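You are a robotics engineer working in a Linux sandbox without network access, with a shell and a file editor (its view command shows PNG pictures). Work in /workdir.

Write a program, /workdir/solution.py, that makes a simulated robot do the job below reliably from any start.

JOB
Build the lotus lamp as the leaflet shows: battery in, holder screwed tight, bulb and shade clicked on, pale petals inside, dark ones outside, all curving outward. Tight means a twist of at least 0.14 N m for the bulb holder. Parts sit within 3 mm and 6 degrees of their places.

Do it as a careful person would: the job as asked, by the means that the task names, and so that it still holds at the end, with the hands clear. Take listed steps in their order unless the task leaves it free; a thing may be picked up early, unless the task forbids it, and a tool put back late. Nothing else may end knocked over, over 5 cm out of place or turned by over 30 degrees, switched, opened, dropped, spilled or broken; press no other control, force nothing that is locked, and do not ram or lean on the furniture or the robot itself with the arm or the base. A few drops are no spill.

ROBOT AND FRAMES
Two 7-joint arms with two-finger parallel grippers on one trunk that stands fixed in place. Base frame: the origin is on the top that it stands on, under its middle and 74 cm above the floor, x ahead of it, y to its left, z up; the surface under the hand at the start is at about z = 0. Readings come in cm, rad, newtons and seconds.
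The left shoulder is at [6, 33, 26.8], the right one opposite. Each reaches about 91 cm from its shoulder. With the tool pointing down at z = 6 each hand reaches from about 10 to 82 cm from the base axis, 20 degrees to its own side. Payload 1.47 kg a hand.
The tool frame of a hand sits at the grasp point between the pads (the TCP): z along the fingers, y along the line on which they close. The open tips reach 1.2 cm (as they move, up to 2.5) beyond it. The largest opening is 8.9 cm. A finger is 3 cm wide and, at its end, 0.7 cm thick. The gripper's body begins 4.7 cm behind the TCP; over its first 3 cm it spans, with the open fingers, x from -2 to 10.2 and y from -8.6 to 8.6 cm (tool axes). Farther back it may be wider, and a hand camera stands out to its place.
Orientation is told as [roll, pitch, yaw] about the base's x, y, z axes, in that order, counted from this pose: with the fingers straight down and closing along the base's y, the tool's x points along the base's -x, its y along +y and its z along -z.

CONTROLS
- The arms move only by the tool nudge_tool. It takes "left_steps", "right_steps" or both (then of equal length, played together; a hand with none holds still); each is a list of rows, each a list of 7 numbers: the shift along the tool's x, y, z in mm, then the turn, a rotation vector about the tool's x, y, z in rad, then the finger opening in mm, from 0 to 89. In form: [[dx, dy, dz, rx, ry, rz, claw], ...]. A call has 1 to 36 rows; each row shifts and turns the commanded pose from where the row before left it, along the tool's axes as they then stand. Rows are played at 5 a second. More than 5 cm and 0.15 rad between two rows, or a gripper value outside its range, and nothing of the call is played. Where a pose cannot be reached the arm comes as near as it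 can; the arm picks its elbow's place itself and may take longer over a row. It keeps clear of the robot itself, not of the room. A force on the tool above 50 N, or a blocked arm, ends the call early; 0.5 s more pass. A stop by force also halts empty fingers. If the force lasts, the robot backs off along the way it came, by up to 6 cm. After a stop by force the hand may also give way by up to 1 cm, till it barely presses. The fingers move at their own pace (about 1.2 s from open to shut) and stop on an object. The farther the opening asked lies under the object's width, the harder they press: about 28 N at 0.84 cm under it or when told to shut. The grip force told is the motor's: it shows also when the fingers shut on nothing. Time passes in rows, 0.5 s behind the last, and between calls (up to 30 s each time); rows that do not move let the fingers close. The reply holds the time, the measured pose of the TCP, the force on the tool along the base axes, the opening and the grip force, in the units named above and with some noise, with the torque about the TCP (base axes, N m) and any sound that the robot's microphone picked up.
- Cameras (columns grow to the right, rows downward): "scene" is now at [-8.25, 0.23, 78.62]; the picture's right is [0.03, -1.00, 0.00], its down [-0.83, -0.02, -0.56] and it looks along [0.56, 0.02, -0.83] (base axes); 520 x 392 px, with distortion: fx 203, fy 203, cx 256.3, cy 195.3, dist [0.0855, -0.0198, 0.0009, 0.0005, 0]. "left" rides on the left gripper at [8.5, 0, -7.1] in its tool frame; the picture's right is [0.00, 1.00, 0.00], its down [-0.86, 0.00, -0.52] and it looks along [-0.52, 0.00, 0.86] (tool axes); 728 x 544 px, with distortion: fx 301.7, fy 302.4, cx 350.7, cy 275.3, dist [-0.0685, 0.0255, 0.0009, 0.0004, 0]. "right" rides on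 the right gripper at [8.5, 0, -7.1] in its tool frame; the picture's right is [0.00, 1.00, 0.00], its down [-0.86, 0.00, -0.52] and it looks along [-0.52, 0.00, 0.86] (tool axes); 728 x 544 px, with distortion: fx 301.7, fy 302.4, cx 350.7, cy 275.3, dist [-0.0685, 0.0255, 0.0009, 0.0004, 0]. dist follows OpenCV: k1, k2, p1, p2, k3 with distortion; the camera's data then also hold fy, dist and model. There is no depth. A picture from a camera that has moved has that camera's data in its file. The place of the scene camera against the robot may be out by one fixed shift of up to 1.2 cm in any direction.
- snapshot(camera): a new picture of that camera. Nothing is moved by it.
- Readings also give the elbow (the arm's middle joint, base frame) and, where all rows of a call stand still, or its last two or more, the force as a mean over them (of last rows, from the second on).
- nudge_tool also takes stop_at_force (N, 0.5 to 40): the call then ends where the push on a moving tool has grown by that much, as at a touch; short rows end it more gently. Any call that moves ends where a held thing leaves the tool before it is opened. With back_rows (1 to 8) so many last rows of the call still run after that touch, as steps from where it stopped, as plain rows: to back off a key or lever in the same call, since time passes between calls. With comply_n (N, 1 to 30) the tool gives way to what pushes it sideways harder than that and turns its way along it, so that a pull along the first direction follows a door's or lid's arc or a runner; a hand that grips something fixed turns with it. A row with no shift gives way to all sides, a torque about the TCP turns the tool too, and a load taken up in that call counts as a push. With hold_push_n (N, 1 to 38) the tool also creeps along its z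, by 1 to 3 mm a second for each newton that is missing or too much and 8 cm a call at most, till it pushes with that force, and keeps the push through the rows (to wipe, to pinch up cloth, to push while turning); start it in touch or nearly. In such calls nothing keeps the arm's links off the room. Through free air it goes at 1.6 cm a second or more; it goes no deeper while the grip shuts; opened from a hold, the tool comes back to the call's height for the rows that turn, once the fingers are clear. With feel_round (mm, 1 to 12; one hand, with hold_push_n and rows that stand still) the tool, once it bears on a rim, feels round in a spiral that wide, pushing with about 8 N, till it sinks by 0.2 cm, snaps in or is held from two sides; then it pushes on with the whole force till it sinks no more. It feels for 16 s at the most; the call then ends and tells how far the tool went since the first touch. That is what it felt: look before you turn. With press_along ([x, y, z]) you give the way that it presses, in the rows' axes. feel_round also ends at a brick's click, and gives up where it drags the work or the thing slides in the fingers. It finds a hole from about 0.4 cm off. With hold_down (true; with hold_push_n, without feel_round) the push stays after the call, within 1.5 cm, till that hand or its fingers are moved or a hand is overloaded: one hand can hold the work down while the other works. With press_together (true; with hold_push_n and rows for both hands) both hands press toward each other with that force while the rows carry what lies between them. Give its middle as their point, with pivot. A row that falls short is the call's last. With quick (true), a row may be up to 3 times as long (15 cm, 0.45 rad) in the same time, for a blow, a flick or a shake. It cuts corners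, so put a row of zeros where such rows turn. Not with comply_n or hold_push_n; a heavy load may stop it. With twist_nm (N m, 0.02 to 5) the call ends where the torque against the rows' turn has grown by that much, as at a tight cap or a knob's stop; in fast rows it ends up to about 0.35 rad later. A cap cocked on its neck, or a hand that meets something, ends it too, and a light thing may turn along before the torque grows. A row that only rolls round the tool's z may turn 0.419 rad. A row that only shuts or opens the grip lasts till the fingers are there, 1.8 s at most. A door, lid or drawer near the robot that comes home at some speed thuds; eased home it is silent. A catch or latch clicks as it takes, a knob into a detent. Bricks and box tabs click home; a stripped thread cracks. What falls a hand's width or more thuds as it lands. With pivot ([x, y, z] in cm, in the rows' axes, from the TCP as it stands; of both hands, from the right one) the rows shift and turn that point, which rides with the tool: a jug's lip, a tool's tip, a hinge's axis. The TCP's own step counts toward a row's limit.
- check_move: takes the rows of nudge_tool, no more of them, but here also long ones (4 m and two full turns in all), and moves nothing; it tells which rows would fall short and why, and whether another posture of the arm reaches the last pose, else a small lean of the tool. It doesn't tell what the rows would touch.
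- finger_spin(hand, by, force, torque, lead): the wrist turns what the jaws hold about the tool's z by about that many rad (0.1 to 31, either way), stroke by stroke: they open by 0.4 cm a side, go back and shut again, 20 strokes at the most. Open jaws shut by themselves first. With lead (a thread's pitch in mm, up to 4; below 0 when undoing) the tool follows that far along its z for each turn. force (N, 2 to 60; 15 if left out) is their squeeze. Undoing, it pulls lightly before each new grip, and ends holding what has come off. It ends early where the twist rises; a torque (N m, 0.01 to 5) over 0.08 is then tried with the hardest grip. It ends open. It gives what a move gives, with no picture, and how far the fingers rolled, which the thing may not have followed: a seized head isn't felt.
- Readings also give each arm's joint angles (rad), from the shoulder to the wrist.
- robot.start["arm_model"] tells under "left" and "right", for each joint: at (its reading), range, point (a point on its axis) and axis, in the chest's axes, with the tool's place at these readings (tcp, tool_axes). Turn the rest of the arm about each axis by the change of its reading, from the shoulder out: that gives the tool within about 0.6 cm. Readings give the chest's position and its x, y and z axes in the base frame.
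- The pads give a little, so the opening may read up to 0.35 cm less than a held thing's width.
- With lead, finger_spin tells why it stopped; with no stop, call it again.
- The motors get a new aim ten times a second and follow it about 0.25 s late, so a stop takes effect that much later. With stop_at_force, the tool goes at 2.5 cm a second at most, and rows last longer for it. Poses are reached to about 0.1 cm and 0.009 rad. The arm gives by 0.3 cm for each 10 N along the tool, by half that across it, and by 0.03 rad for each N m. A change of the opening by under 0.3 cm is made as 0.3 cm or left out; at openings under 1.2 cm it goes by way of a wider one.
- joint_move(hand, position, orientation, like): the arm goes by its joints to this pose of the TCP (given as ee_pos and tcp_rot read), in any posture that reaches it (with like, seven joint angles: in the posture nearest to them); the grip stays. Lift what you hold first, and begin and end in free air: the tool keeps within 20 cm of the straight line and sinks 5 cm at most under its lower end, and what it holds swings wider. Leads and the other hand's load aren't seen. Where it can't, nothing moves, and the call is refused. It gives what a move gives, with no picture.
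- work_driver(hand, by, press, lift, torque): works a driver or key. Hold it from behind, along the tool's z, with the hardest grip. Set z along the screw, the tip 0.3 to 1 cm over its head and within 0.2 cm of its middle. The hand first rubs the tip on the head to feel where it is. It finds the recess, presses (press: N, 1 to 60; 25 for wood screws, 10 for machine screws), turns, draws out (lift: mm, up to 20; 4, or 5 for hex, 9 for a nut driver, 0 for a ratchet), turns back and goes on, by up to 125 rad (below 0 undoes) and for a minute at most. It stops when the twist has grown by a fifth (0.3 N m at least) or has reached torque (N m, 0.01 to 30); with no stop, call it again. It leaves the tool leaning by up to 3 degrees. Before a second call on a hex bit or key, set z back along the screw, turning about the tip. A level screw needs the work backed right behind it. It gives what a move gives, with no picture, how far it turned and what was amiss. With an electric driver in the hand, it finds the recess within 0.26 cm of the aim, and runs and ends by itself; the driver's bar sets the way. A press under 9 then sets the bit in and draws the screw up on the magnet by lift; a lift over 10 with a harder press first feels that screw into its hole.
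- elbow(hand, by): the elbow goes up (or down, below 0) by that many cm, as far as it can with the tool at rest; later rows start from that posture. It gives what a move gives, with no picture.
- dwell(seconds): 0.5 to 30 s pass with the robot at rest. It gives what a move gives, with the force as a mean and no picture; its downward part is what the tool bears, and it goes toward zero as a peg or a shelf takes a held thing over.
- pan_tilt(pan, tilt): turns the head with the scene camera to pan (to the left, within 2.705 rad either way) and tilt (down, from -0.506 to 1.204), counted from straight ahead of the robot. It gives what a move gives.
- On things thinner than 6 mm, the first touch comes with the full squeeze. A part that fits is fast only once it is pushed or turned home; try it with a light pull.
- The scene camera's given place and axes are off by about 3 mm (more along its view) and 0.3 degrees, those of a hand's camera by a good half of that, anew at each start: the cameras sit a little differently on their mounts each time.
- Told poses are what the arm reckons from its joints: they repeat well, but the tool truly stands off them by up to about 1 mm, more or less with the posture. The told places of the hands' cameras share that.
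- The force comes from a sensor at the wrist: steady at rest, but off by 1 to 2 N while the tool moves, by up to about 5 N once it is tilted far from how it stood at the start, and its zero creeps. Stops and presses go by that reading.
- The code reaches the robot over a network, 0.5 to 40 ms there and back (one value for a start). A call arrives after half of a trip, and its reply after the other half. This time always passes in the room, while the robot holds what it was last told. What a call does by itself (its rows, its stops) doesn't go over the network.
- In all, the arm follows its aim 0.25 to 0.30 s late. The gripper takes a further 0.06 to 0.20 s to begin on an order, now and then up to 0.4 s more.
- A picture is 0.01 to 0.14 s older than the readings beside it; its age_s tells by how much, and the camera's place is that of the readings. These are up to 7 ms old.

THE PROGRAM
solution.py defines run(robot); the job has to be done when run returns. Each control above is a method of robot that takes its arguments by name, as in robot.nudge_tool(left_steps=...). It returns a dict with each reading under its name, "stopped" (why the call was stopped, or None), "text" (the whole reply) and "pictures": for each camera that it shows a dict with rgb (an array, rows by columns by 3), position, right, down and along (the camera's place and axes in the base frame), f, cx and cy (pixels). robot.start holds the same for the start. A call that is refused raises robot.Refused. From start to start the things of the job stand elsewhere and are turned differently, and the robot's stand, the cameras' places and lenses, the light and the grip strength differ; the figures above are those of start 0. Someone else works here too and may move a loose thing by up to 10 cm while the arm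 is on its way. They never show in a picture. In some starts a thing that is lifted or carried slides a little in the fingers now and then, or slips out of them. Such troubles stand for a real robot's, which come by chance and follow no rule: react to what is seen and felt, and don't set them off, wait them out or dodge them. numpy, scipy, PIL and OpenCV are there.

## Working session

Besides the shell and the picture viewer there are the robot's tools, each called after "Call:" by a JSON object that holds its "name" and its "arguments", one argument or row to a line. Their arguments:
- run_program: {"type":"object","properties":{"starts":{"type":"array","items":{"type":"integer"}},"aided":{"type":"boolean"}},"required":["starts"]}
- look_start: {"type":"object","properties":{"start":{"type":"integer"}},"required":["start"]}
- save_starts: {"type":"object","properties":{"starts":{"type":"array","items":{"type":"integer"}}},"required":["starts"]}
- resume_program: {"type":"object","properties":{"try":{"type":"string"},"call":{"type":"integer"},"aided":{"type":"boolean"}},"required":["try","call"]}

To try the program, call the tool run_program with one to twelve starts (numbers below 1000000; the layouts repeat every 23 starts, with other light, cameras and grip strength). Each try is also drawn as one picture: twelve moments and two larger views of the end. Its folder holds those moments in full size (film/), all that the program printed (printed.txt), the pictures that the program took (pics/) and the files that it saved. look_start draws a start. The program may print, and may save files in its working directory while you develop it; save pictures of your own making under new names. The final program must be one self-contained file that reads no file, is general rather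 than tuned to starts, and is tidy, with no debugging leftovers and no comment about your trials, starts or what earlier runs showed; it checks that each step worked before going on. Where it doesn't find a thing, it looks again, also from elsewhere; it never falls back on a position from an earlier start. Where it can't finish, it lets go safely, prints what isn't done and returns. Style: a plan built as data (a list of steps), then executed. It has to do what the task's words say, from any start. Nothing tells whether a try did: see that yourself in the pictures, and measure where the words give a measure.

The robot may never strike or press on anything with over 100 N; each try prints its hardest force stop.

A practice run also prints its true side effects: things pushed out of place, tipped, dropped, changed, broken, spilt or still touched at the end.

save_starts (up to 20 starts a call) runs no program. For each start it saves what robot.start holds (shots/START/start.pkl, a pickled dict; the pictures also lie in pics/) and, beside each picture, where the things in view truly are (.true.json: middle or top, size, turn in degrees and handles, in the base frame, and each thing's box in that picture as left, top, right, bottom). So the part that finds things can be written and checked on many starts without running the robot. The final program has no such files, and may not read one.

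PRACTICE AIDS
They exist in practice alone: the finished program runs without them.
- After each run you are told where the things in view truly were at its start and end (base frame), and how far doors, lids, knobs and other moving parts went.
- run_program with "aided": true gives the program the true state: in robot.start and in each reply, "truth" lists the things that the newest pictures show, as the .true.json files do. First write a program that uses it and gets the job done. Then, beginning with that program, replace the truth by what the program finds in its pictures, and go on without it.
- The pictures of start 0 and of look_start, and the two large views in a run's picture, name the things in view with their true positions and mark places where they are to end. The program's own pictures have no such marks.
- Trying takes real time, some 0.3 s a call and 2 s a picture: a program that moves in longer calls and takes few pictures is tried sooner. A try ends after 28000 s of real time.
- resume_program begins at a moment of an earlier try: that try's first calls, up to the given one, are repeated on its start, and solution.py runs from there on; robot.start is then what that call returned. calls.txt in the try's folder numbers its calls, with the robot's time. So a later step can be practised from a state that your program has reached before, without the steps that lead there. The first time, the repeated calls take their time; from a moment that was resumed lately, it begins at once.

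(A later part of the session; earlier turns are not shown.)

```bash
cd /workdir; cat src/60_hands.py
```

```text
# ---------------------------------------------------------------------------- getting a part in hand

class Fetcher:
    """Gets parts off the table and into the grasp that they are fitted with."""

    def __init__(self, bench):
        self.bench, self.failures = bench, []

    def fetch(self, home):
        """Returns the arm that holds a part by its end, of the kind that belongs in this place."""
        kind = home.kind
        arm = next((arm for arm in self.bench.arms if arm.held), None)
        if arm and arm.held.kind is not kind:
            self.put_down(arm)
            arm = None
        if not arm:
            self.make_way(home)
            arm = self.pick_one(home)
        if not arm.grasp.by_end:
            arm = self.hand_over(arm)
        if kind is BATTERY_KIND and self.upside_down(arm):
            arm.held = end_for_end(arm.held)
            arm.grasp = Grasp(arm.grasp.pose, arm.held.pose, kind.width, False)
            arm = self.hand_over(arm)
        return arm

    def upside_down(self, arm):
        """Whether the battery's print shows that it is held by its foot."""
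        sign = print_upright(arm.look(), arm.pose @ arm.held.pose)
        for angle in (np.pi / 2, 0, np.pi):
            if abs(sign) < 0.05:
                sign += print_upright(self.show(arm, [angle])[-1], arm.pose @ arm.held.pose)
        return sign < -0.03

    def show(self, arm, angles=(0, np.pi, 0.5, -0.5, 2.6, -2.6)):
        """Has both cameras see how the part sits in the hand, turned by one of the angles; returns the views."""
        arm.other.rest()
        spot = self.bench.base @ shift(0, 12 * arm.side, 20)
        arm.choose([[spot @ turn(EZ, arm.side * angle) @ inverse(arm.held.pose)] for angle in angles])
        middle, views = carry(arm.pose, arm.held.middle), [arm.look()]
        for x, y in ((0, 19), (9, 16), (-9, 16)):
            if len(views) < 2:
                view = arm.other.watch(middle + (x, -y * arm.side, 9), middle, (0, np.pi))
                views += [view] if view else []
        arm.measure(views)
        return views

    def make_way(self, home):
        """Sets aside the loose parts of other kinds that lie where a part is to be fitted."""
        column = cKDTree(home.points[:, :2])
        for thing in list(self.bench.loose):
            high = thing.points[thing.points[:, 2] > 4.2, :2]
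            if thing.kind is not home.kind and thing in self.bench.loose and column.query(high)[0].min(initial=9) < 0.5:
                choice = self.choose([thing])
                if choice:
                    self.put_down(self.pick(*choice))

    def pick_one(self, home):
        """Picks up the handiest part for this place; what is in the way of them all is first set aside."""
        bench, kind = self.bench, home.kind

        def uncovered(group):
            return [thing for thing in group if not covering(thing, bench.loose)]

        for _ in range(4):
            things = [thing for thing in bench.loose if thing.kind is kind]
            if not things:
                raise Missing(f'no {kind.name} is to be seen')
            covers = [cover for thing in things for cover in covering(thing, bench.loose)]
            covers += [upper for cover in covers for upper in covering(cover, bench.loose)]
            neighbours = [other for other in bench.loose for thing in things
                          if other is not thing and cKDTree(thing.points).query(other.points)[0].min() < 2.5]
            choices = ((self.choose(group, place), place) for group, place in (
                (uncovered(things), home), (uncovered(covers), None), (uncovered(neighbours), None),
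                (uncovered(things), None), (things, home), (covers, None), (things, None)))
            choice, place = next((entry for entry in choices if entry[0]), (None, None))
            if not choice:
                break
            if place:
                return self.pick(*choice)
            self.put_down(self.pick(*choice))
        raise Missing(f'no {kind.name} can be grasped')

    def choose(self, things, home=None):
        """The best arm, thing, grasp and path, to fit the thing at its home or just to move it; None if there is none.

        Things near the lamp go first, before it grows over them.
        """
        bench, scored, fitting = self.bench, [], dict.fromkeys(self.bench.arms, 0.0)
        for arm in bench.arms if home else ():
            ends = [home.pose @ place @ end for place in (shift(), shift(0, 2.5, 6)) for end in home.kind.end_grasps()]
            fitting[arm] = arm.postures(ends)[1].min(1).reshape(2, -1).max(0).min()
        for rank, thing in enumerate(sorted(set(things), key=lambda thing: np.linalg.norm((thing.middle - bench.base[:3, 3])[:2]))):
            grasps = rank_grasps(thing, bench.solids(thing), bench.floor)
            grasps = [grasp for grasp in grasps[:30] + grasps[30::max(1, len(grasps) // 60)]
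                      if grasp.by_end or not home or next(second_grasps(thing.kind, grasp), None) is not None]
            cover = sum(overlap(thing, other)[0] for other in covering(thing, bench.loose))
            for arm in bench.arms:
                if grasps and arm.side * thing.middle[1] > -22:
                    for grasp, strain in zip(grasps, arm.postures([grasp.pose for grasp in grasps])[1].min(1)):
                        misses = sum(apart(grasp.pose, pose)[0] < 1.5 for pose in self.failures)
                        cost = 0.4 * (strain + fitting[arm if grasp.by_end else arm.other]) + 0.6 * misses + 6 * cover
                        cost += 0.05 * rank - 0.01 * min(arm.side * thing.middle[1], 10)
                        scored += [(grasp.merit - cost, arm, thing, grasp)] if np.isfinite(cost) else []
            scored.sort(key=lambda entry: -entry[0])
            if scored and scored[0][0] > 1.2:
                choice = self.first_in_reach(scored)
                if choice:
                    return choice
                scored = []
        return self.first_in_reach(scored)

    def first_in_reach(self, scored):
        for _, arm, thing, grasp in scored[:6] + scored[6:80:5]:
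            arm.other.rest()
            for path in self.approaches(grasp):
                if arm.way(path[0], path[1:]) is not None:
                    return arm, thing, grasp, path
        return None

    def approaches(self, grasp):
        """Paths into the grasp that begin where the open hand is clear of everything.

        The first is straight; the second leans away from the robot, which spares the elbow when the part is near.
        """
        solids, centre = self.bench.solids(), shift(*grasp.pose[:3, 3])
        solids = solids[(solids[:, 2] > 5) & (np.linalg.norm(solids - grasp.pose[:3, 3], axis=1) < 35)]
        for lean in (0, 0.35) if grasp.pose[0, 3] < 36 else (0,):
            poses = [centre @ turn(EY, lean) @ inverse(centre) @ grasp.pose @ shift(z=-back) for back in (11, 14, 17)]
            clear = (pose for pose in poses if box_gaps(hand_boxes(FULL_OPEN), carry(inverse(pose), solids)).min(initial=9) > 1.5)
            yield [next(clear, poses[-1]), grasp.pose @ shift(z=-4.5), grasp.pose]

    def pick(self, arm, thing, grasp, path):
        """Takes the thing, looking at it twice on the way down, and lifts it."""
        bench, hold, views = self.bench, grasp.hold, []
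        arm.travel(path, FULL_OPEN)
        for reaches in ((12, 8, 5, 3, 2, 2), (7, 5, 3, 2, 2)):
            if views:
                arm.grip(grasp.opening)
                self.approach(arm, thing.pose @ inverse(hold) @ shift(z=-4.5), thing)
            view = arm.look()
            views.append(bench.before(view, thing))
            seen = settle(thing, views, reaches, (0.4, 0.1))
            if seen.support < 0.3 or filled(seen, views[-1:])[1] < 0.5 or np.linalg.norm(seen.middle - thing.middle) > 1.3:
                self.failures.append(grasp.pose)
                raise Changed(f'the {thing.kind.name} is not where it was', thing.middle)
            thing.pose = seen.pose
            if len(views) == 1 and not bench.fresh and bench.surprising(view, thing.middle):
                raise Changed(f'something has come to lie near the {thing.kind.name}', thing.middle)
        goal = thing.pose @ inverse(hold)
        room = headroom(goal @ shift(z=tip_reach(grasp.width)), grasp.width, grasp.opening, bench.floor)
        goal = shift(z=np.clip(0.05 - room, 0, 0.3)) @ goal
        bench.fresh = False
        arm.slide(goal @ shift(z=-3.5), must=True)
        short = arm.feel(goal, 4)
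        if short > 0.7 or not self.squeeze(arm, thing.kind, grasp.width):
            self.failures.append(grasp.pose)
            raise Changed(f'the {thing.kind.name} was missed', thing.middle)
        hold = inverse(arm.pose) @ thing.pose if short else hold
        bench.loose.remove(thing)
        bench.update()
        arm.held, arm.grasp = Thing(thing.kind, hold), grasp
        lifted = shift(z=3.5 if thing.pose[2, 2] > 0.8 else 2) @ arm.target
        if arm.slide(lifted, step=0.5, stop_at_force=12):
            self.failures.append(grasp.pose)
            raise Changed(f'the {thing.kind.name} is stuck', bench.release(arm).middle)
        arm.slide(lifted @ shift(z=-3), shift(z=1) @ path[0])
        arm.check()
        return arm

    @staticmethod
    def approach(arm, goal, thing):
        if arm.ease(goal, 3):
            raise Changed(f'something is in the way to the {thing.kind.name}', thing.middle)

    @staticmethod
    def squeeze(arm, kind, width):
        """Shuts the fingers on a part of this width, no harder than it bears; whether they hold it."""
        arm.grip(max(width - kind.squeeze, 0.15))
        if arm.grip_force < 6 and width > 1:
            arm.grip(arm.opening - 0.31)
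        return arm.holds and -0.55 < arm.width - width < 0.45

    def hand_over(self, giver):
        """Passes the part to the other hand, which takes it by its end."""
        taker, kind = giver.other, giver.held.kind
        taker.rest()
        ends = self.hold_out(giver, list(second_grasps(kind, giver.grasp)))
        view = giver.look()
        giver.measure([view])
        goals = [giver.pose @ giver.held.pose @ end for end in ends]
        best = next((i for i, goal in enumerate(goals) if taker.travel([goal @ shift(z=-7), goal], kind.width + 1.6)), None)
        if best is None:
            raise Trouble(f'the {taker.name} hand finds no way to the {kind.name}')
        giver.measure([view, taker.look()])
        part = giver.pose @ giver.held.pose
        goal = part @ ends[best]
        taker.slide(goal @ shift(z=-4.3), must=True)
        if taker.feel(goal, 4, 0.6) > 1.0 or not self.squeeze(taker, kind, kind.width):
            raise Trouble(f'the {taker.name} hand missed the {kind.name}')
        giver.grip(giver.grasp.width + 1.5)
        taker.held, taker.grasp = Thing(kind, inverse(taker.pose) @ part), Grasp(goal, inverse(ends[best]), kind.width, True)
        giver.held = None
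        giver.slide(giver.target @ shift(z=-3))
        giver.slide(giver.target @ shift(z=-5), opening=FULL_OPEN)
        taker.measure([giver.look(), taker.look()])
        giver.rest()
        return taker

    def hold_out(self, giver, ends):
        """Holds the part out to the other hand, and returns that hand's end grasps, the handiest first."""
        hold, kind = giver.held.pose, giver.held.kind
        if not ends:
            raise Trouble(f'the {kind.name} is not held so that it can be passed on')
        tips = hold @ kind.tips
        offer = inverse(aim(-tips[:3, 2], (-0.2, 0, 1), tips[:3, 3]))
        head_on = tips[2, 2] < -0.8
        options = list(itertools.product((12, 0) if head_on else (17, 12), (0.08, 0.25) if head_on else (0.55, 0.8), (0, 0.6, -0.6)))
        poses = [aim((0, -giver.side * np.cos(rise), np.sin(rise)), -EZ, carry(self.bench.base, (0, giver.side * y, 22)))
                 @ turn(EZ, roll) @ offer for y, rise, roll in options]
        costs = giver.other.postures([pose @ hold @ end for pose in poses for end in ends])[1].min(1).reshape(len(poses), -1)
        costs += [0 if kind.is_petal else 8 * abs((hold @ end)[1, 1]) for end in ends]
        best = giver.choose([[pose] for pose in poses], costs.min(1) + [abs(roll) - 0.1 * y for y, _, roll in options], 8)
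        if best is None:
            raise Trouble(f'the hands find no place to pass the {kind.name}')
        return [ends[i] for i in np.argsort(costs[best])[:4]]

    def put_down(self, arm):
        """Lays the part on a free spot of the board."""
        bench, thing = self.bench, arm.held
        level = frame(arm.grasp.pose[:3, :3])
        if arm.grasp.by_end:
            level = frame(FINGERS_DOWN) @ turn(EX, 0.8 * np.sign(thing.pose[1, 1]) * thing.kind.is_petal)
        fingers = lattice((-1.5, 1.5, 3), (-arm.width / 2 - 2, arm.width / 2 + 2, 9), (tip_reach(arm.width), 0, 1))
        solids = bench.solids()
        taken = cKDTree(solids[:, :2])
        spots = carry(bench.base, lattice((-10, 16, 14), (-40, 40, 41), (BOARD_TOP, 0, 1)))
        goals, costs = [], []
        for yaw in np.arange(0, 6.2, np.pi / 6):
            pose = turn(EZ, yaw) @ level
            points = carry(pose, np.r_[thing.points[::4], fingers])
            origin = np.r_[carry(pose, thing.middle)[:2], points[:, 2].min()]
            placed = spots[:, None] + points - origin
            room = taken.query(placed[..., :2], distance_upper_bound=3)[0].min(1).clip(max=3)
            room -= 3 * (bench.floor(placed.reshape(-1, 3)).reshape(len(spots), -1).min(1) < BOARD_TOP)
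            from_lamp = np.linalg.norm(spots - bench.base[:3, 3], axis=1)
            cost = 0.03 * np.linalg.norm(spots - arm.pose[:3, 3], axis=1) - 3 * room - 0.4 * from_lamp.clip(max=21)
            for i in np.argsort(cost)[:2]:
                goals.append(shift(*spots[i] - origin) @ pose)
                costs.append(cost[i])
        arm.other.rest()
        best = arm.choose([[shift(z=12) @ goal, goal] for goal in goals], np.array(costs), 12)
        if best is None:
            raise Trouble(f'there is no place to put the {thing.kind.name} down')
        arm.slide(shift(z=4) @ goals[best])
        arm.feel(goals[best], 3)
        spot = bench.release(arm).middle
        arm.slide(arm.target @ shift(z=-6), shift(z=6) @ arm.target @ shift(z=-6))
        bench.search(spot)
```

```bash
cd /workdir; awk '/==== pale petal in socket 1/{f=1} f' runs/030_start2/log.txt | grep -E "RES|stopped|heard|REFUSED" | cut -c1-200 | head -60; cat dev/log.py
```

```text
RES ==== pale petal in socket 1 t465.7 n266 cpu28
RES pick right pale petal [ 32.24 -16.54   1.68] w4.4/5.8 at[0.   2.41 3.92] tilt0.03 m1.71 endFalse
RES   pick s0.91 fill0.93 d[-0.06 -0.05 -0.08] r[-0. -0. -0.] err[-0.02  0.01  0.2 ] dtilt1 dyaw-0
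RES   pick s0.89 fill0.93 d[ 0.01  0.02 -0.08] r[0. 0. 0.] err[-0.    0.03  0.13] dtilt1 dyaw-0
RES   feel short0.00 F[0.  0.3 0.2]
RES   squeeze True w4.29/4.38 g7.2
RES hand_over
RES   hand_over.measure 1v s0.82 foot[-0.01  0.22  0.17] r[ 3. -2. -0.] err[ 0.16  0.05 -0.1 ] dtilt3 dyaw-0
RES   hand_over.measure 2v s0.69 foot[0.05 0.02 0.11] r[-1.  2.  0.] err[ 0.16  0.09 -0.  ] dtilt1 dyaw-0
RES   feel short0.00 F[-0.8 -1.1 -0.3]
RES   squeeze True w0.43/0.55 g26.0
RES   hand_over.measure 2v s0.85 foot[-0.09  0.2  -0.  ] r[-1.  0. -0.] err[0.06 0.03 0.1 ] dtilt1 dyaw-0
RES bring n291
RES   bring.steady 1v s0.84 foot[-0.07 -0.02 -0.  ] r[-0.  1. -0.] err[ 0.05 -0.07  0.07] dtilt1 dyaw1
RES   bring.steady 1v s0.82 foot[-0.05 -0.01 -0.04] r[-0.  0. -0.] err[ 0.06 -0.01  0.11] dtilt0 dyaw1
RES   bring.steady 1v s0.81 foot[-0.05 -0.06 -0.04] r[ 0. -0.  0.] err[0.12 0.   0.09] dtilt-0 dyaw1
RES   bring.steady 1v s0.77 foot[-0.03 -0.05 -0.01] r[ 0. -0.  0.] err[ 0.12 -0.01  0.06] dtilt-1 dyaw1
RES base moved [0. 0. 0.] [0. 0. 0.] same
#298 t508.8 nudge L [51.1, -2.89, 15.49] [-0.143, -0.004, -1.588] F[-0.8, -0.7, 0.4] w0.43 g26.4 {'stop_at_force': 4} stopped in row 5 (left hand): the force on the tool changed by as much as was aske
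RES   feel short2.31 F[-0.8 -0.7  0.4]
#299 t510.0 nudge L [51.12, -2.89, 15.49] [-0.143, -0.002, -1.588] F[-0.8, -0.6, 0.8] w0.43 g26.4 {'stop_at_force': 4} stopped in row 3 (left hand): the force on the tool changed by as much as was ask
RES   feel short2.31 F[-0.8 -0.6  0.8]
RES   bear [ 0.06 -0.    2.3 ] F[-0.8 -0.6  2.7]
RES feel_round
RES !!!! Trouble the pale petal does not go in
RES show ()
RES   show.measure 2v s0.82 foot[ 0.38  0.03 -0.02] r[-0.  2.  0.] err[ 0.04 -0.02 -0.01] dtilt0 dyaw0
RES bring n307
RES   bring.steady 1v s0.84 foot[-0.03 -0.02  0.02] r[-0.  0. -0.] err[ 0.05 -0.07  0.06] dtilt-1 dyaw1
RES   bring.steady 1v s0.83 foot[-0.02 -0.01 -0.02] r[-0.  0. -0.] err[ 0.06 -0.03  0.09] dtilt-1 dyaw1
RES   bring.steady 1v s0.83 foot[-0.03  0.01 -0.01] r[ 0. -0.  1.] err[ 0.04 -0.06  0.04] dtilt-1 dyaw0
RES   bring.steady 1v s0.82 foot[-0.02  0.01 -0.01] r[ 0. -0.  0.] err[ 0.04 -0.06  0.04] dtilt-1 dyaw1
RES base moved [0. 0. 0.] [0. 0. 0.] same
#315 t547.4 nudge L [51.11, -2.9, 15.43] [-0.148, -0.04, -1.581] F[-1.0, -0.7, 0.2] w0.43 g26.3 {'stop_at_force': 4} stopped in row 6 (left hand): the force on the tool changed by as much as was asked
RES   feel short2.31 F[-1.  -0.7  0.2]
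#316 t548.5 nudge L [51.14, -2.91, 15.42] [-0.148, -0.04, -1.581] F[-1.1, -0.7, 0.9] w0.49 g26.3 {'stop_at_force': 4} stopped in row 3 (left hand): the force on the tool changed by as much as was aske
RES   feel short2.30 F[-1.1 -0.7  0.9]
RES   bear [ 0.09 -0.05  2.3 ] F[-0.6 -0.8  4.8]
RES feel_round
RES !!!! Trouble the pale petal does not go in
RES show ()
RES   show.measure 2v s0.83 foot[ 0.53  0.06 -0.03] r[-0.  3.  0.] err[ 0.06 -0.04 -0.  ] dtilt-0 dyaw1
RES bring n325
RES   bring.steady 1v s0.87 foot[ 0.01 -0.04 -0.  ] r[ 0.  1. -0.] err[ 0.08 -0.06  0.08] dtilt-0 dyaw1
RES   bring.steady 1v s0.88 foot[ 0.01 -0.03 -0.03] r[ 0.  0. -0.] err[ 0.09 -0.03  0.11] dtilt-1 dyaw1
RES   bring.steady 1v s0.85 foot[-0.   -0.05 -0.03] r[ 0. -0.  1.] err[ 0.03 -0.04  0.04] dtilt-1 dyaw-0
RES   bring.steady 1v s0.83 foot[-0.   -0.05 -0.01] r[ 0. -0.  0.] err[ 0.04 -0.05  0.02] dtilt-1 dyaw0
RES base moved [0. 0. 0.] [0. 0. 0.] same
#333 t586.6 nudge L [51.17, -2.82, 15.39] [-0.145, -0.094, -1.574] F[-1.3, -0.9, 0.3] w0.43 g26.3 {'stop_at_force': 4} stopped in row 5 (left hand): the force on the tool changed by as much as was ask
RES   feel short2.32 F[-1.3 -0.9  0.3]
#334 t587.8 nudge L [51.14, -2.81, 15.39] [-0.145, -0.094, -1.574] F[-1.0, -0.8, 0.3] w0.43 g26.0 {'stop_at_force': 4} stopped in row 3 (left hand): the force on the tool changed by as much as was ask
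RES   feel short2.32 F[-1.  -0.8  0.3]
RES   bear [ 0.08 -0.04  2.32] F[-0.7 -0.4  4.7]
RES feel_round
RES !!!! Trouble the pale petal does not go in
RES put_down
#342 t617.4 nudge L [60.07, 22.82, 8.08] [-0.803, 0.0, 3.14] F[-0.8, -0.8, 0.3] w0.43 g25.9 {'stop_at_force': 3} stopped in row 13 (left hand): the force on the tool changed by as much as was asked; t
RES   feel short0.47 F[-0.8 -0.8  0.3]
RES stock [60.22 26.9 ] [0, 0, 0, 0, 8, 7] cpu33 mem249
RES pick right pale petal [ 63.37 -20.32   1.22] w1.8/3.2 at[-0.22  0.88 -0.03] tilt0.00 m2.14 endFalse

# ---- logging of the program's own findings (development only)
import os
SPY = None
def terr(thing, pose=None):
    pose = np.eye(4) if pose is None else pose
    T = pose @ thing.pose; mid = carry(T, thing.kind.shape.middle)
    c = [t for t in SPY.truth or [] if t['name'][:4] == thing.kind.name[:4]]
    if not c: return ''
    t = min(c, key=lambda t: np.linalg.norm(mid - t['centre']))
    return f'err{mid - t["centre"]} dtilt{np.degrees(np.arccos(np.clip(T[2,2],-1,1))) - t.get("tilt", 0):.0f}' + (f' dyaw{(np.degrees(np.arctan2(T[1,0],T[0,0])) - t["yaw"] + 180) % 360 - 180:.0f}' if thing.kind.is_petal else '')
def dump(tag, **k):
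    with open('things.pk', 'ab') as f: pickle.dump(dict(k, tag=tag, n=SPY.n), f)
def wrap(cls, name, before=None, after=None):
    f = getattr(cls, name)
    def g(*a, **k):
        if before: before(*a, **k)
        r = f(*a, **k)
        if after: after(r, *a, **k)
        return r
    setattr(cls, name, g)
def rv(T): return np.degrees(unspin(T[:3, :3])).round(0)
def pack(t): return t and (t.kind.name, t.pose, t.support)
def _step(s, st):
    global BUILDER
    BUILDER = s
    print(f'RES ==== {st.title} t{s.body.reply["clock"]} n{SPY.n} cpu{time.process_time():.0f}')
    save_state()
def save_state():
    s = BUILDER; b = s.bench
    with open('states.pk', 'ab') as f: pickle.dump(dict(n=SPY.n, base=b.base, loose=[pack(t) for t in b.loose], done={k.title: pack(t) for k, t in s.done.items()}, fresh=b.fresh,
        arms={a.name: (a.mount, a.offset, a.target, a.opening, pack(a.held), a.grasp and a.grasp.__dict__) for a in b.arms}), f)
wrap(Builder, 'carry_out', _step)
wrap(Builder, 'bring', lambda *a: (print(f'RES bring n{SPY.n}'), save_state()))
wrap(Builder, 'recover', lambda *a: save_state())
wrap(Builder, 'recover', lambda s, t, a: print(f'RES !!!! {type(t).__name__} {t}'))
wrap(Fetcher, 'pick', lambda s, arm, th, g, path: print(f'RES pick {arm.name} {th.kind.name} {th.middle} w{g.width:.1f}/{g.opening:.1f} at{inverse(g.hold)[:3,3]} tilt{np.arccos(-g.pose[2,2]):.2f} m{g.merit:.2f} end{g.by_end}'))
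wrap(Fetcher, 'put_down', lambda s, arm: print('RES put_down'))
wrap(Fetcher, 'hand_over', lambda s, arm: print('RES hand_over'))
wrap(Fetcher, 'show', lambda s, arm, *a: print('RES show', a))
wrap(Arm, 'feel_round', lambda s: print('RES feel_round'))
wrap(Builder, 'take_back', lambda s, *a: print('RES take_back', a[3:]))
wrap(Fetcher, 'upside_down', None, lambda r, *a: print('RES upside_down', r))
wrap(Arm, 'bear', None, lambda r, s, g, *a, **k: print(f'RES   bear {(s.pose - g)[:3, 3]} F{s.force}'))
def _stocked(r, s, views, centre, span, margin):
    print(f'RES stock {centre} {[sum(t.kind is k for t in s.loose) for k in KINDS]} cpu{time.process_time():.0f} mem{resource.getrusage(0).ru_maxrss//1024}')
    dump('stock', base=s.base, loose=[(t.kind.name, t.pose, t.support) for t in s.loose], views=[v.n for v in views if v], centre=centre, span=span)
    if not os.path.exists('found.pk'): pickle.dump((s.base, [(t.kind.name, t.pose, t.support) for t in s.loose]), open('found.pk', 'wb'))
wrap(Bench, 'take_stock', None, _stocked)
def _located(r, s):
    print('RES base', s.base[:3, 3], rv(s.base), [a.offset for a in s.arms])
    pickle.dump((s.base, {a.name: (a.mount, a.offset) for a in s.arms}), open('cal.pk', 'wb'))
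wrap(Bench, 'locate', None, _located)
_fb = Bench.follow_base
def _follow(s, view):
    b = s.base; _fb(s, view); print('RES base moved', (s.base - b)[:3, 3], rv(inverse(b) @ s.base), 'same' * (b is s.base))
Bench.follow_base = _follow
_settle = settle
def settle(thing, views, *a, **k):
    r = _settle(thing, views, *a, **k)
    who = sys._getframe(1).f_code.co_name
    if who not in ('confirm', 'standing_petals', '<listcomp>', '<genexpr>'):
        print(f'RES   {who} s{r.support:.2f} fill{filled(r, views[-1:])[1]:.2f} d{r.middle - thing.middle} r{rv(inverse(thing.pose) @ r.pose)} {terr(r)}')
        dump(who, kind=thing.kind.name, before=thing.pose, after=r.pose, views=[v.n for v in views])
    return r
_fih = fit_in_hand
def fit_in_hand(thing, views, play):
    r = _fih(thing, views, play); fr = sys._getframe(1); arm = fr.f_locals['self']
    print(f'RES   {fr.f_back.f_code.co_name}.{fr.f_code.co_name} {len(views)}v s{r.support:.2f} foot{(r.pose - thing.pose)[:3,3]} r{rv(r.pose @ inverse(thing.pose))} {terr(r, arm.pose)}')
    dump('hand', kind=thing.kind.name, before=thing.pose, after=r.pose, views=[v.n for v in views], tool=arm.pose, play=play, arm=arm.name)
    return r
wrap(Arm, 'feel', None, lambda r, s, *a, **k: print(f'RES   feel short{r:.2f} F{s.force}'))
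wrap(Builder, 'touch', None, lambda r, s, *a, **k: print(f'RES   touch height{r:.2f} snaps{s.body.snaps}'))
wrap(Builder, 'lower', None, lambda r, s, arm, st, seat: print(f'RES   lowered {(inverse(s.bench.base @ seat) @ arm.pose @ arm.held.pose)[:3,3]} F{arm.force} w{arm.width}'))
_sq = Fetcher.squeeze
def _squeeze(arm, kind, width):
    r = _sq(arm, kind, width); print(f'RES   squeeze {r} w{arm.width}/{width:.2f} g{arm.grip_force}'); return r
Fetcher.squeeze = staticmethod(_squeeze)
_run = run
START = int(os.getcwd().split('start')[-1])
RESUME = None
def load_state(b, run, n):
    f = open(f'/workdir/runs/{run}/states.pk', 'rb')
    while True:
        s = pickle.load(f)
        if s['n'] == n: break
    KD = {k.name: k for k in KINDS}; un = lambda t: t and Thing(KD[t[0]], t[1], t[2]); bench = b.bench
    bench.base, bench.loose, bench.fresh, bench.surveyed = s['base'], [un(t) for t in s['loose']], s['fresh'], True
    b.done = {st: un(s['done'][st.title]) for st in PLAN if st.title in s['done']}; bench.fitted = list(b.done.values())
    for a in bench.arms:
        a.mount, a.offset, a.target, a.opening, held, g = s['arms'][a.name]; a.held, a.grasp = un(held), g and Grasp(**g)
    bench.update(); SPY.n = n
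    return b
def run(robot):
    global SPY, PLAN
    SPY = robot = Spy(robot)
    PLAN = subset(PLAN)
    if RESUME:
        init = Builder.__init__
        def loaded(s, r): init(s, r); load_state(s, *RESUME)
        Builder.__init__ = loaded; Bench.locate = lambda s: None
        survey = Bench.survey
        def skip(s): Bench.survey = survey
        Bench.survey = skip
    try: _run(robot)
    except Exception: print('RES EXC', traceback.format_exc())
    print(f'RES end cpu{time.process_time():.0f} mem{resource.getrusage(0).ru_maxrss//1024}')
    sys.stdout = robot.out
    L = open('log.txt').read().split('\n')
    print(sum('====' in l for l in L), 'steps', sum('!!!!' in l for l in L), 'troubles', 'EXC' * any('RES EXC' in l for l in L), L[-3][:60], L[-2])
def subset(P): return P
```

```bash
cd /workdir; cat dev/off.py; cat src/35_base.py; grep -E "RES base" runs/030_start2/log.txt | head -30; ls runs/030_start2; ls runs/030_start2/pics | tail -3
```

```text
"""offline helpers: loads src/*.py"""
import glob,pickle,sys,time,json
for _f in sorted(glob.glob('/workdir/src/*.py')): exec(compile(open(_f).read(),_f,'exec'))
from scipy.optimize import least_squares
np.set_printoptions(precision=2,suppress=True,linewidth=180)
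def pk(f): return pickle.load(open(f,'rb'))
def vw(f,mount=np.eye(4),cut=328):
    v=View(pk('/workdir/runs/'+f+'.pkl'),mount); v.free[cut:]=0; v.framed=v.free; v.name=f; return v
def dpose(d): return frame(spin(d[3:6]),d[:3])
def show(v,items,half=(90,70),sc=2,c=None):
    if c is None: c=v.project(carry(items[0][1],items[0][0].middle))
    x0,y0=np.clip(np.array(c)-half,0,np.array([728,544])-2*np.array(half)).astype(int)
    im=cv2.resize(v.rgb[y0:y0+2*half[1],x0:x0+2*half[0],::-1],None,fx=sc,fy=sc,interpolation=cv2.INTER_CUBIC)
    for it in items:
        for u in (outline(v,it[0],it[1])[1]-[x0,y0]+.5)*sc-.5: cv2.circle(im,(int(u[0]*16),int(u[1]*16)),12,it[2] if len(it)>2 else (0,255,0),-1,cv2.LINE_AA,4)
    return im
def mont(ims,cols,out='a'):
    h=max(i.shape[0] for i in ims);w=max(i.shape[1] for i in ims)
    ims=[cv2.copyMakeBorder(i,0,h-i.shape[0],0,w-i.shape[1],0) for i in ims]
    while len(ims)%cols: ims.append(np.zeros_like(ims[0]))
    cv2.imwrite(f'/workdir/v/{out}.png',np.vstack([np.hstack(ims[i:i+cols]) for i in range(0,len(ims),cols)]))
def fit_shape(make,x,sig,groups,iters=(8,6,4,3,2,2,2),psig=(3,3,3,.5,.5,.5)):
    """groups: [(pose,[views])]; returns x, poses"""
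    x=np.array(x,float);x0=x.copy();poses=[g[0] for g in groups];n=len(x)
    for reach in iters:
        sh=make(x);obs=[];(ed,shr)=sh.mark_edges;mid=shift(*sh.middle)
        for gi,(g,T) in enumerate(zip(groups,poses)):
            for v in g[1]:
                m,p,nr,mat=outline(v,sh,T)
                if len(m)==0: continue
                m=cKDTree(sh.marks).query(m)[1]
                d,w=find_edges(v,p,nr,mat,reach);obs.append((gi,v,ed[m],shr[m],p+d[:,None]*nr,nr,w))
        def res(y):
            P=make(y[:n]).points;r=[]
            for gi,v,e,s,t,nr,w in obs:
                T=poses[gi]@mid@dpose(y[n+6*gi:])@inverse(mid);r.append(w*((v.project(carry(T,P[e[:,0]]*(1-s)+P[e[:,1]]*s))-t)*nr).sum(1))
            return np.r_[np.concatenate(r),.3*(y[:n]-x0)/sig,.3*y[n:]/np.tile(psig,len(poses))]
        s=least_squares(res,np.r_[x,np.zeros(6*len(poses))],loss='cauchy',f_scale=reach/4,max_nfev=12);x=s.x[:n]
        poses=[T@mid@dpose(s.x[n+6*i:])@inverse(mid) for i,T in enumerate(poses)]
    print(np.round(x,2).tolist(),'med',np.median(abs(s.fun)))
    return x,poses
def tri(vs,uvs):
    A=np.zeros((3,3));b=np.zeros(3)
    for v,uv in zip(vs,uvs):
        d=v.rays([uv])[0];M=np.eye(3)-np.outer(d,d);A+=M;b+=M@v.place
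    return np.linalg.solve(A,b)
def lv(f,w=None,w2=None):
    d=pk(f if f.startswith('/') else '/workdir/runs/'+f+'.pkl');v=View.__new__(View);v.__dict__.update(d);v.tint=np.zeros(3,np.float32) if 'tint' not in d else d['tint']
    if 'hands' not in d:
        v.framed=np.zeros_like(v.free);v.framed[5:495,5:-5]=1;v.hands=[];v.slack=.06;v.add_hand(v.tool,w or 8.9,True)
        if w2: v.add_hand(v.other,w2,False)
    v.name=f;return v
def stream(f):
    out=[]
    with open(f,'rb') as f:
        while True:
            try: out.append(pickle.load(f))
            except Exception: return out
def metas(run):
    out=stream(f'/workdir/runs/{run}/views.pk')
    fs=sorted(glob.glob(f'/workdir/runs/{run}/pics/*.json'),key=lambda f:int(f.split('/')[-1].split('_')[0]));fs=[f for f in fs if 'true' not in f and '/000_' not in f]
    js=[json.load(open(f))['position'] for f in fs];i=0
    for m in out:
        for j in range(i,len(fs)):
            if m['cam'] in fs[j][-11:] and np.abs(np.subtract(js[j],m['told'][:3,3])).max()<.25: m['file']=fs[j][:-4]+'png';i=j+1;break
    return out
KD={k.name:k for k in KINDS}
class Run:
    def __init__(s,run):
        s.run=glob.glob(f'/workdir/runs/*{run}')[-1].split('/')[-1];s.m={m['n']:m for m in metas(s.run)};s.things=stream(f'/workdir/runs/{s.run}/things.pk')
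    def view(s,n): return mkview(s.run,s.m[n])
    def at(s,n,tag=None): return [t for t in s.things if t['n']==n and tag in(None,t['tag'])]
    def pic(s,n,half=(110,90),sc=2,i=-1,k=-1,plain=False):
        t=s.at(n)[i];v=s.view(t['views'][k]);T=t.get('tool',np.eye(4));sh=KD[t['kind']].shape
        im=show(v,[] if plain else [(sh,T@t['after'])],half,sc,v.project(carry(T@t['after'],sh.middle)));cv2.putText(im,f'{s.run[9:]}#{n}',(4,14),0,.5,(255,255,0),1);return im
def mkview(run,m,off=0):
    v=View.__new__(View);v.shadow=0.;v.__dict__.update(m);v.free=cv2.imdecode(m['png'],0);v.framed=np.zeros_like(v.free);v.framed[5:495,5:-5]=1
    v.rgb=np.ascontiguousarray(cv2.imread(m['file'])[...,::-1]);return v
def survey(run,n=23):
    ms=metas(run)[:n];vs=[mkview(run,m) for m in ms]
    try: base,cal=pk(f'/workdir/runs/{run}/cal.pk')
    except FileNotFoundError: return None,vs,[]
    if run.startswith('021'):
        try: base,cal=pk(f'/workdir/runs/{run}/cal2.pk')
        except FileNotFoundError:
            base[2,3]=0;c={h:calibrate(base,[v for v in vs[:6] if v.cam==h]) for h in('left','right')};base=blend(c['left'][0],c['right'][0],.5)
            cal={h:(m,(base-b)[:3,3]) for h,(b,m) in c.items()};pickle.dump((base,cal),open(f'/workdir/runs/{run}/cal2.pk','wb'));print(cal['left'][1],base[:3,3])
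        for v in vs: v.pose=shift(*cal[v.cam][1])@v.told@cal[v.cam][0]
    for v in vs: v.balance(carry(base,BOARD))
    tr={}
    for m in ms:
        for t in m['truth'] or []: tr[(t['name'],round(t['centre'][0]),round(t['centre'][1]))]=t
    out=[]
    for t in tr.values():
        if not any(t['name']==o['name'] and np.linalg.norm(np.subtract(t['centre'],o['centre']))<.3 for o in out): out.append(t)
    return base,vs,out
RUNS=[f'021_start{s}' for s in(1,4,7,12,13,19)]
# ---------------------------------------------------------------------------- the lamp's base

SOCKET_TOP, CUP_TOP, BOARD_TOP = 4.68, 5.18, 0.88
SOCKETS = {PALE: [turn(EZ, (k - 2) * np.pi / 4) @ shift(0, 4.62, SOCKET_TOP) for k in range(8)],
           DARK: [turn(EZ, (k - 1.5) * np.pi / 4) @ shift(0, 7.45, SOCKET_TOP) for k in range(8)]}
STANDS = [shift(x, side * y, 2.8) @ turn(EZ, np.pi / 2)
          for side in (-1, 1) for x in (-8.2, 0, 8.2) for y in (20, 28, 36) if x >= 0 or y < 36]


class Rims:
    """The bright rims of the sockets, in the frame of the lamp's base: origin under its middle, x as the robot's."""

    def __init__(self):
        spots, outward = [], []
        for (width, depth), sink, sign in (((2.3, 1.48), 0.1, 1), ((1.64, 0.84), 0.25, -1)):
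            for side in (-1, 1):
                spots += [(s * width / 2, side * depth / 2, -sink) for s in (-0.7, -0.25, 0.25, 0.7)]
                spots += [(side * width / 2, s * depth / 2, -sink) for s in (-0.4, 0.4)]
                outward += [sign * side * EY] * 4 + [sign * side * EX] * 2
        sockets = SOCKETS[PALE] + SOCKETS[DARK]
        self.spots = np.concatenate([carry(socket, spots) for socket in sockets])
        self.outward = np.concatenate([outward @ socket[:3, :3].T for socket in sockets])
        self.middle = SOCKET_TOP * EZ

    def edges(self, view, _, pose):
        pixels, ahead, out = view.project(carry(pose, [self.spots, self.spots + 0.1 * np.cross(self.outward, EZ),
                                                       self.spots + 0.05 * self.outward]))
        normals = unit(ahead - pixels) @ [[0, 1], [-1, 0]]
        normals *= np.sign(np.sum(normals * (out - pixels), 1, keepdims=True))
        keep = (sample(view.free, pixels) > 0) & (view.colours(pixels)[:, 0] < 0.2)
        return self.spots[keep], pixels[keep], normals[keep], None


RIMS = Rims()


def lattice(*ranges):
    return np.stack(np.meshgrid(*[np.linspace(*span) for span in ranges], indexing='ij'), -1).reshape(-1, len(ranges))


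def fixture_points():
    """Points on the base, its sockets, the stands, the leaflet and the window sill, in the frame of the base."""
    disc = lattice((-9.3, 9.3, 32), (-9.3, 9.3, 32), (2.55, 2.55, 1))
    disc = [disc[np.hypot(disc[:, 0], disc[:, 1]) < 9], [9.25 * heading(a) + 2.45 * EZ for a in np.arange(0, 6.28, 0.05)]]
    sockets = [carry(pose, lattice((-1.15, 1.15, 5), (-0.74, 0.74, 3), (-1, 0, 2))) for pose in sum(SOCKETS.values(), [])]
    stands = [carry(pose, lattice((-1.38, 1.38, 6), (-1.02, 1.02, 5), (0, 0, 1))) for pose in STANDS]
    cup = [radius * heading(a) + centre for a in np.arange(0, 6.28, 0.3)
           for radius, centre in ((1.9, CUP_TOP * EZ), (1.2, (14.4, 21.5, 1.8)))]
    leaflet = [lattice((-15.2 - 0.577 * z, 0, 1), (-21, 21, 57 if z < 8 else 29), (z, 0, 1))
               for z in np.r_[0:8:0.7, 8.7:27:1.5]]
    sill = lattice((1, 45, 23), (-58, -52.5, 3), (21, 31, 5))
    return np.concatenate(disc + sockets + stands + [cup, sill] + leaflet)


FIXTURES = fixture_points()
BOARD = np.array([spot for spot in lattice((-14, 19, 23), (-40, 40, 54), (BOARD_TOP, 0, 1)) if np.hypot(*spot[:2]) > 12])
ROOM_CORNER = np.array([-62.5, -59.3, 1.0])


def find_base(views):
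    """The pose of the lamp's base, found by the pattern of its sockets; None if the views don't show it."""
    ground = lattice((20, 72, 157), (-40, 40, 241), (SOCKET_TOP, 0, 1)).reshape(157, 241, 3)
    found = []
    for view in views:
        colours = view.colours(view.project(ground))
        gleam = likeness(colours, 'brass') * np.clip(colours[..., 2] - 3.3, 0, 1.5)
        matches = []
        for angle in np.radians(np.arange(-20, 23, 5)):
            pattern = np.zeros((61, 61), np.float32)
            pattern[tuple(np.round(3 * carry(turn(EZ, angle), RIMS.spots)[:, :2] + 30).astype(int).T)] = 1
            _, score, _, (column, row) = cv2.minMaxLoc(
                cv2.matchTemplate(gleam, cv2.GaussianBlur(pattern, (0, 0), 0.7), cv2.TM_CCOEFF))
            matches.append((score, shift(*ground[row + 30, column + 30, :2]) @ turn(EZ, angle)))
        found.append(fit_base(max(matches, key=lambda match: match[0])[1], [view], 1.0))
    pose, support = max(found, key=lambda fit: fit[1])
    return pose if support > 0.3 else None


def fit_base(pose, views, play):
    return refine(RIMS, pose, views, (4, 3, 2, 1.5), (play, play, 0.001, 0.001, 0.001, play / 15), RIMS.edges)


def calibrate(base, views):
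    """The pose of the base and how the camera sits on its mount, from one camera's views of the base."""
    def unpack(values):
        mount = twist(values[4:])
        for view in views:
            view.pose = view.told @ mount
        return base @ frame(spin(values[3] * EZ), values[:3]), mount

    def misfit(values):
        pose = unpack(values)[0]
        errors = [clarity * np.sum((view.project(carry(pose, spots)) - found) * normals, 1)
                  for view, spots, found, normals, clarity in edges]
        return np.concatenate(errors)

    spread = np.array([2, 2, 0.03, 0.1] + [0.18] * 3 + [0.003] * 3)
    values = np.zeros(len(spread))
    for reach in (6, 4, 3, 2, 1.5):
        pose, edges = unpack(values)[0], []
        for view in views:
            spots, pixels, normals, _ = RIMS.edges(view, RIMS, pose)
            if len(spots):
                offset, clarity = find_edges(view, pixels, normals, None, reach)
                edges.append((view, spots, pixels + offset[:, None] * normals, normals, clarity))
        for _ in range(3):
            error = misfit(values)
            slope = np.array([misfit(values + 0.01 * step) - error for step in np.diag(spread)]) * 100
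            weight = 0.1 / (1 + (2 * error / reach) ** 2) ** 2
            values -= spread * np.linalg.solve((slope * weight) @ slope.T + np.eye(len(spread)),
                                               slope @ (weight * error) + values / spread)
    return unpack(values)


RES base [44.07 -3.06 -0.01] [ 0.  0. -0.] [array([ 0.04,  0.04, -0.  ]), array([-0.04, -0.04,  0.  ])]
RES base moved [ 0.01 -0.02  0.  ] [ 0.  0. -0.] 
RES base moved [-0.05  0.02 -0.  ] [ 0. -0.  0.] 
RES base moved [-0.    0.02  0.  ] [-0.  0. -0.] 
RES base moved [0. 0. 0.] [0. 0. 0.] same
RES base moved [0. 0. 0.] [0. 0. 0.] same
RES base moved [0. 0. 0.] [0. 0. 0.] same
RES base moved [0. 0. 0.] [0. 0. 0.] same
RES base moved [0. 0. 0.] [0. 0. 0.] same
RES base moved [0. 0. 0.] [0. 0. 0.] same
RES base moved [0. 0. 0.] [0. 0. 0.] same
RES base moved [0. 0. 0.] [0. 0. 0.] same
RES base moved [0. 0. 0.] [0. 0. 0.] same
RES base moved [0. 0. 0.] [0. 0. 0.] same
RES base moved [0. 0. 0.] [0. 0. 0.] same
RES base moved [0. 0. 0.] [0. 0. 0.] same
RES base moved [0. 0. 0.] [0. 0. 0.] same
RES base moved [0. 0. 0.] [0. 0. 0.] same
cal.pk
calls.txt
film
film.png
found.pk
log.txt
pics
printed.txt
solution.py
states.pk
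things.pk
views.pk
572_right.png
574_right.json
574_right.png
```

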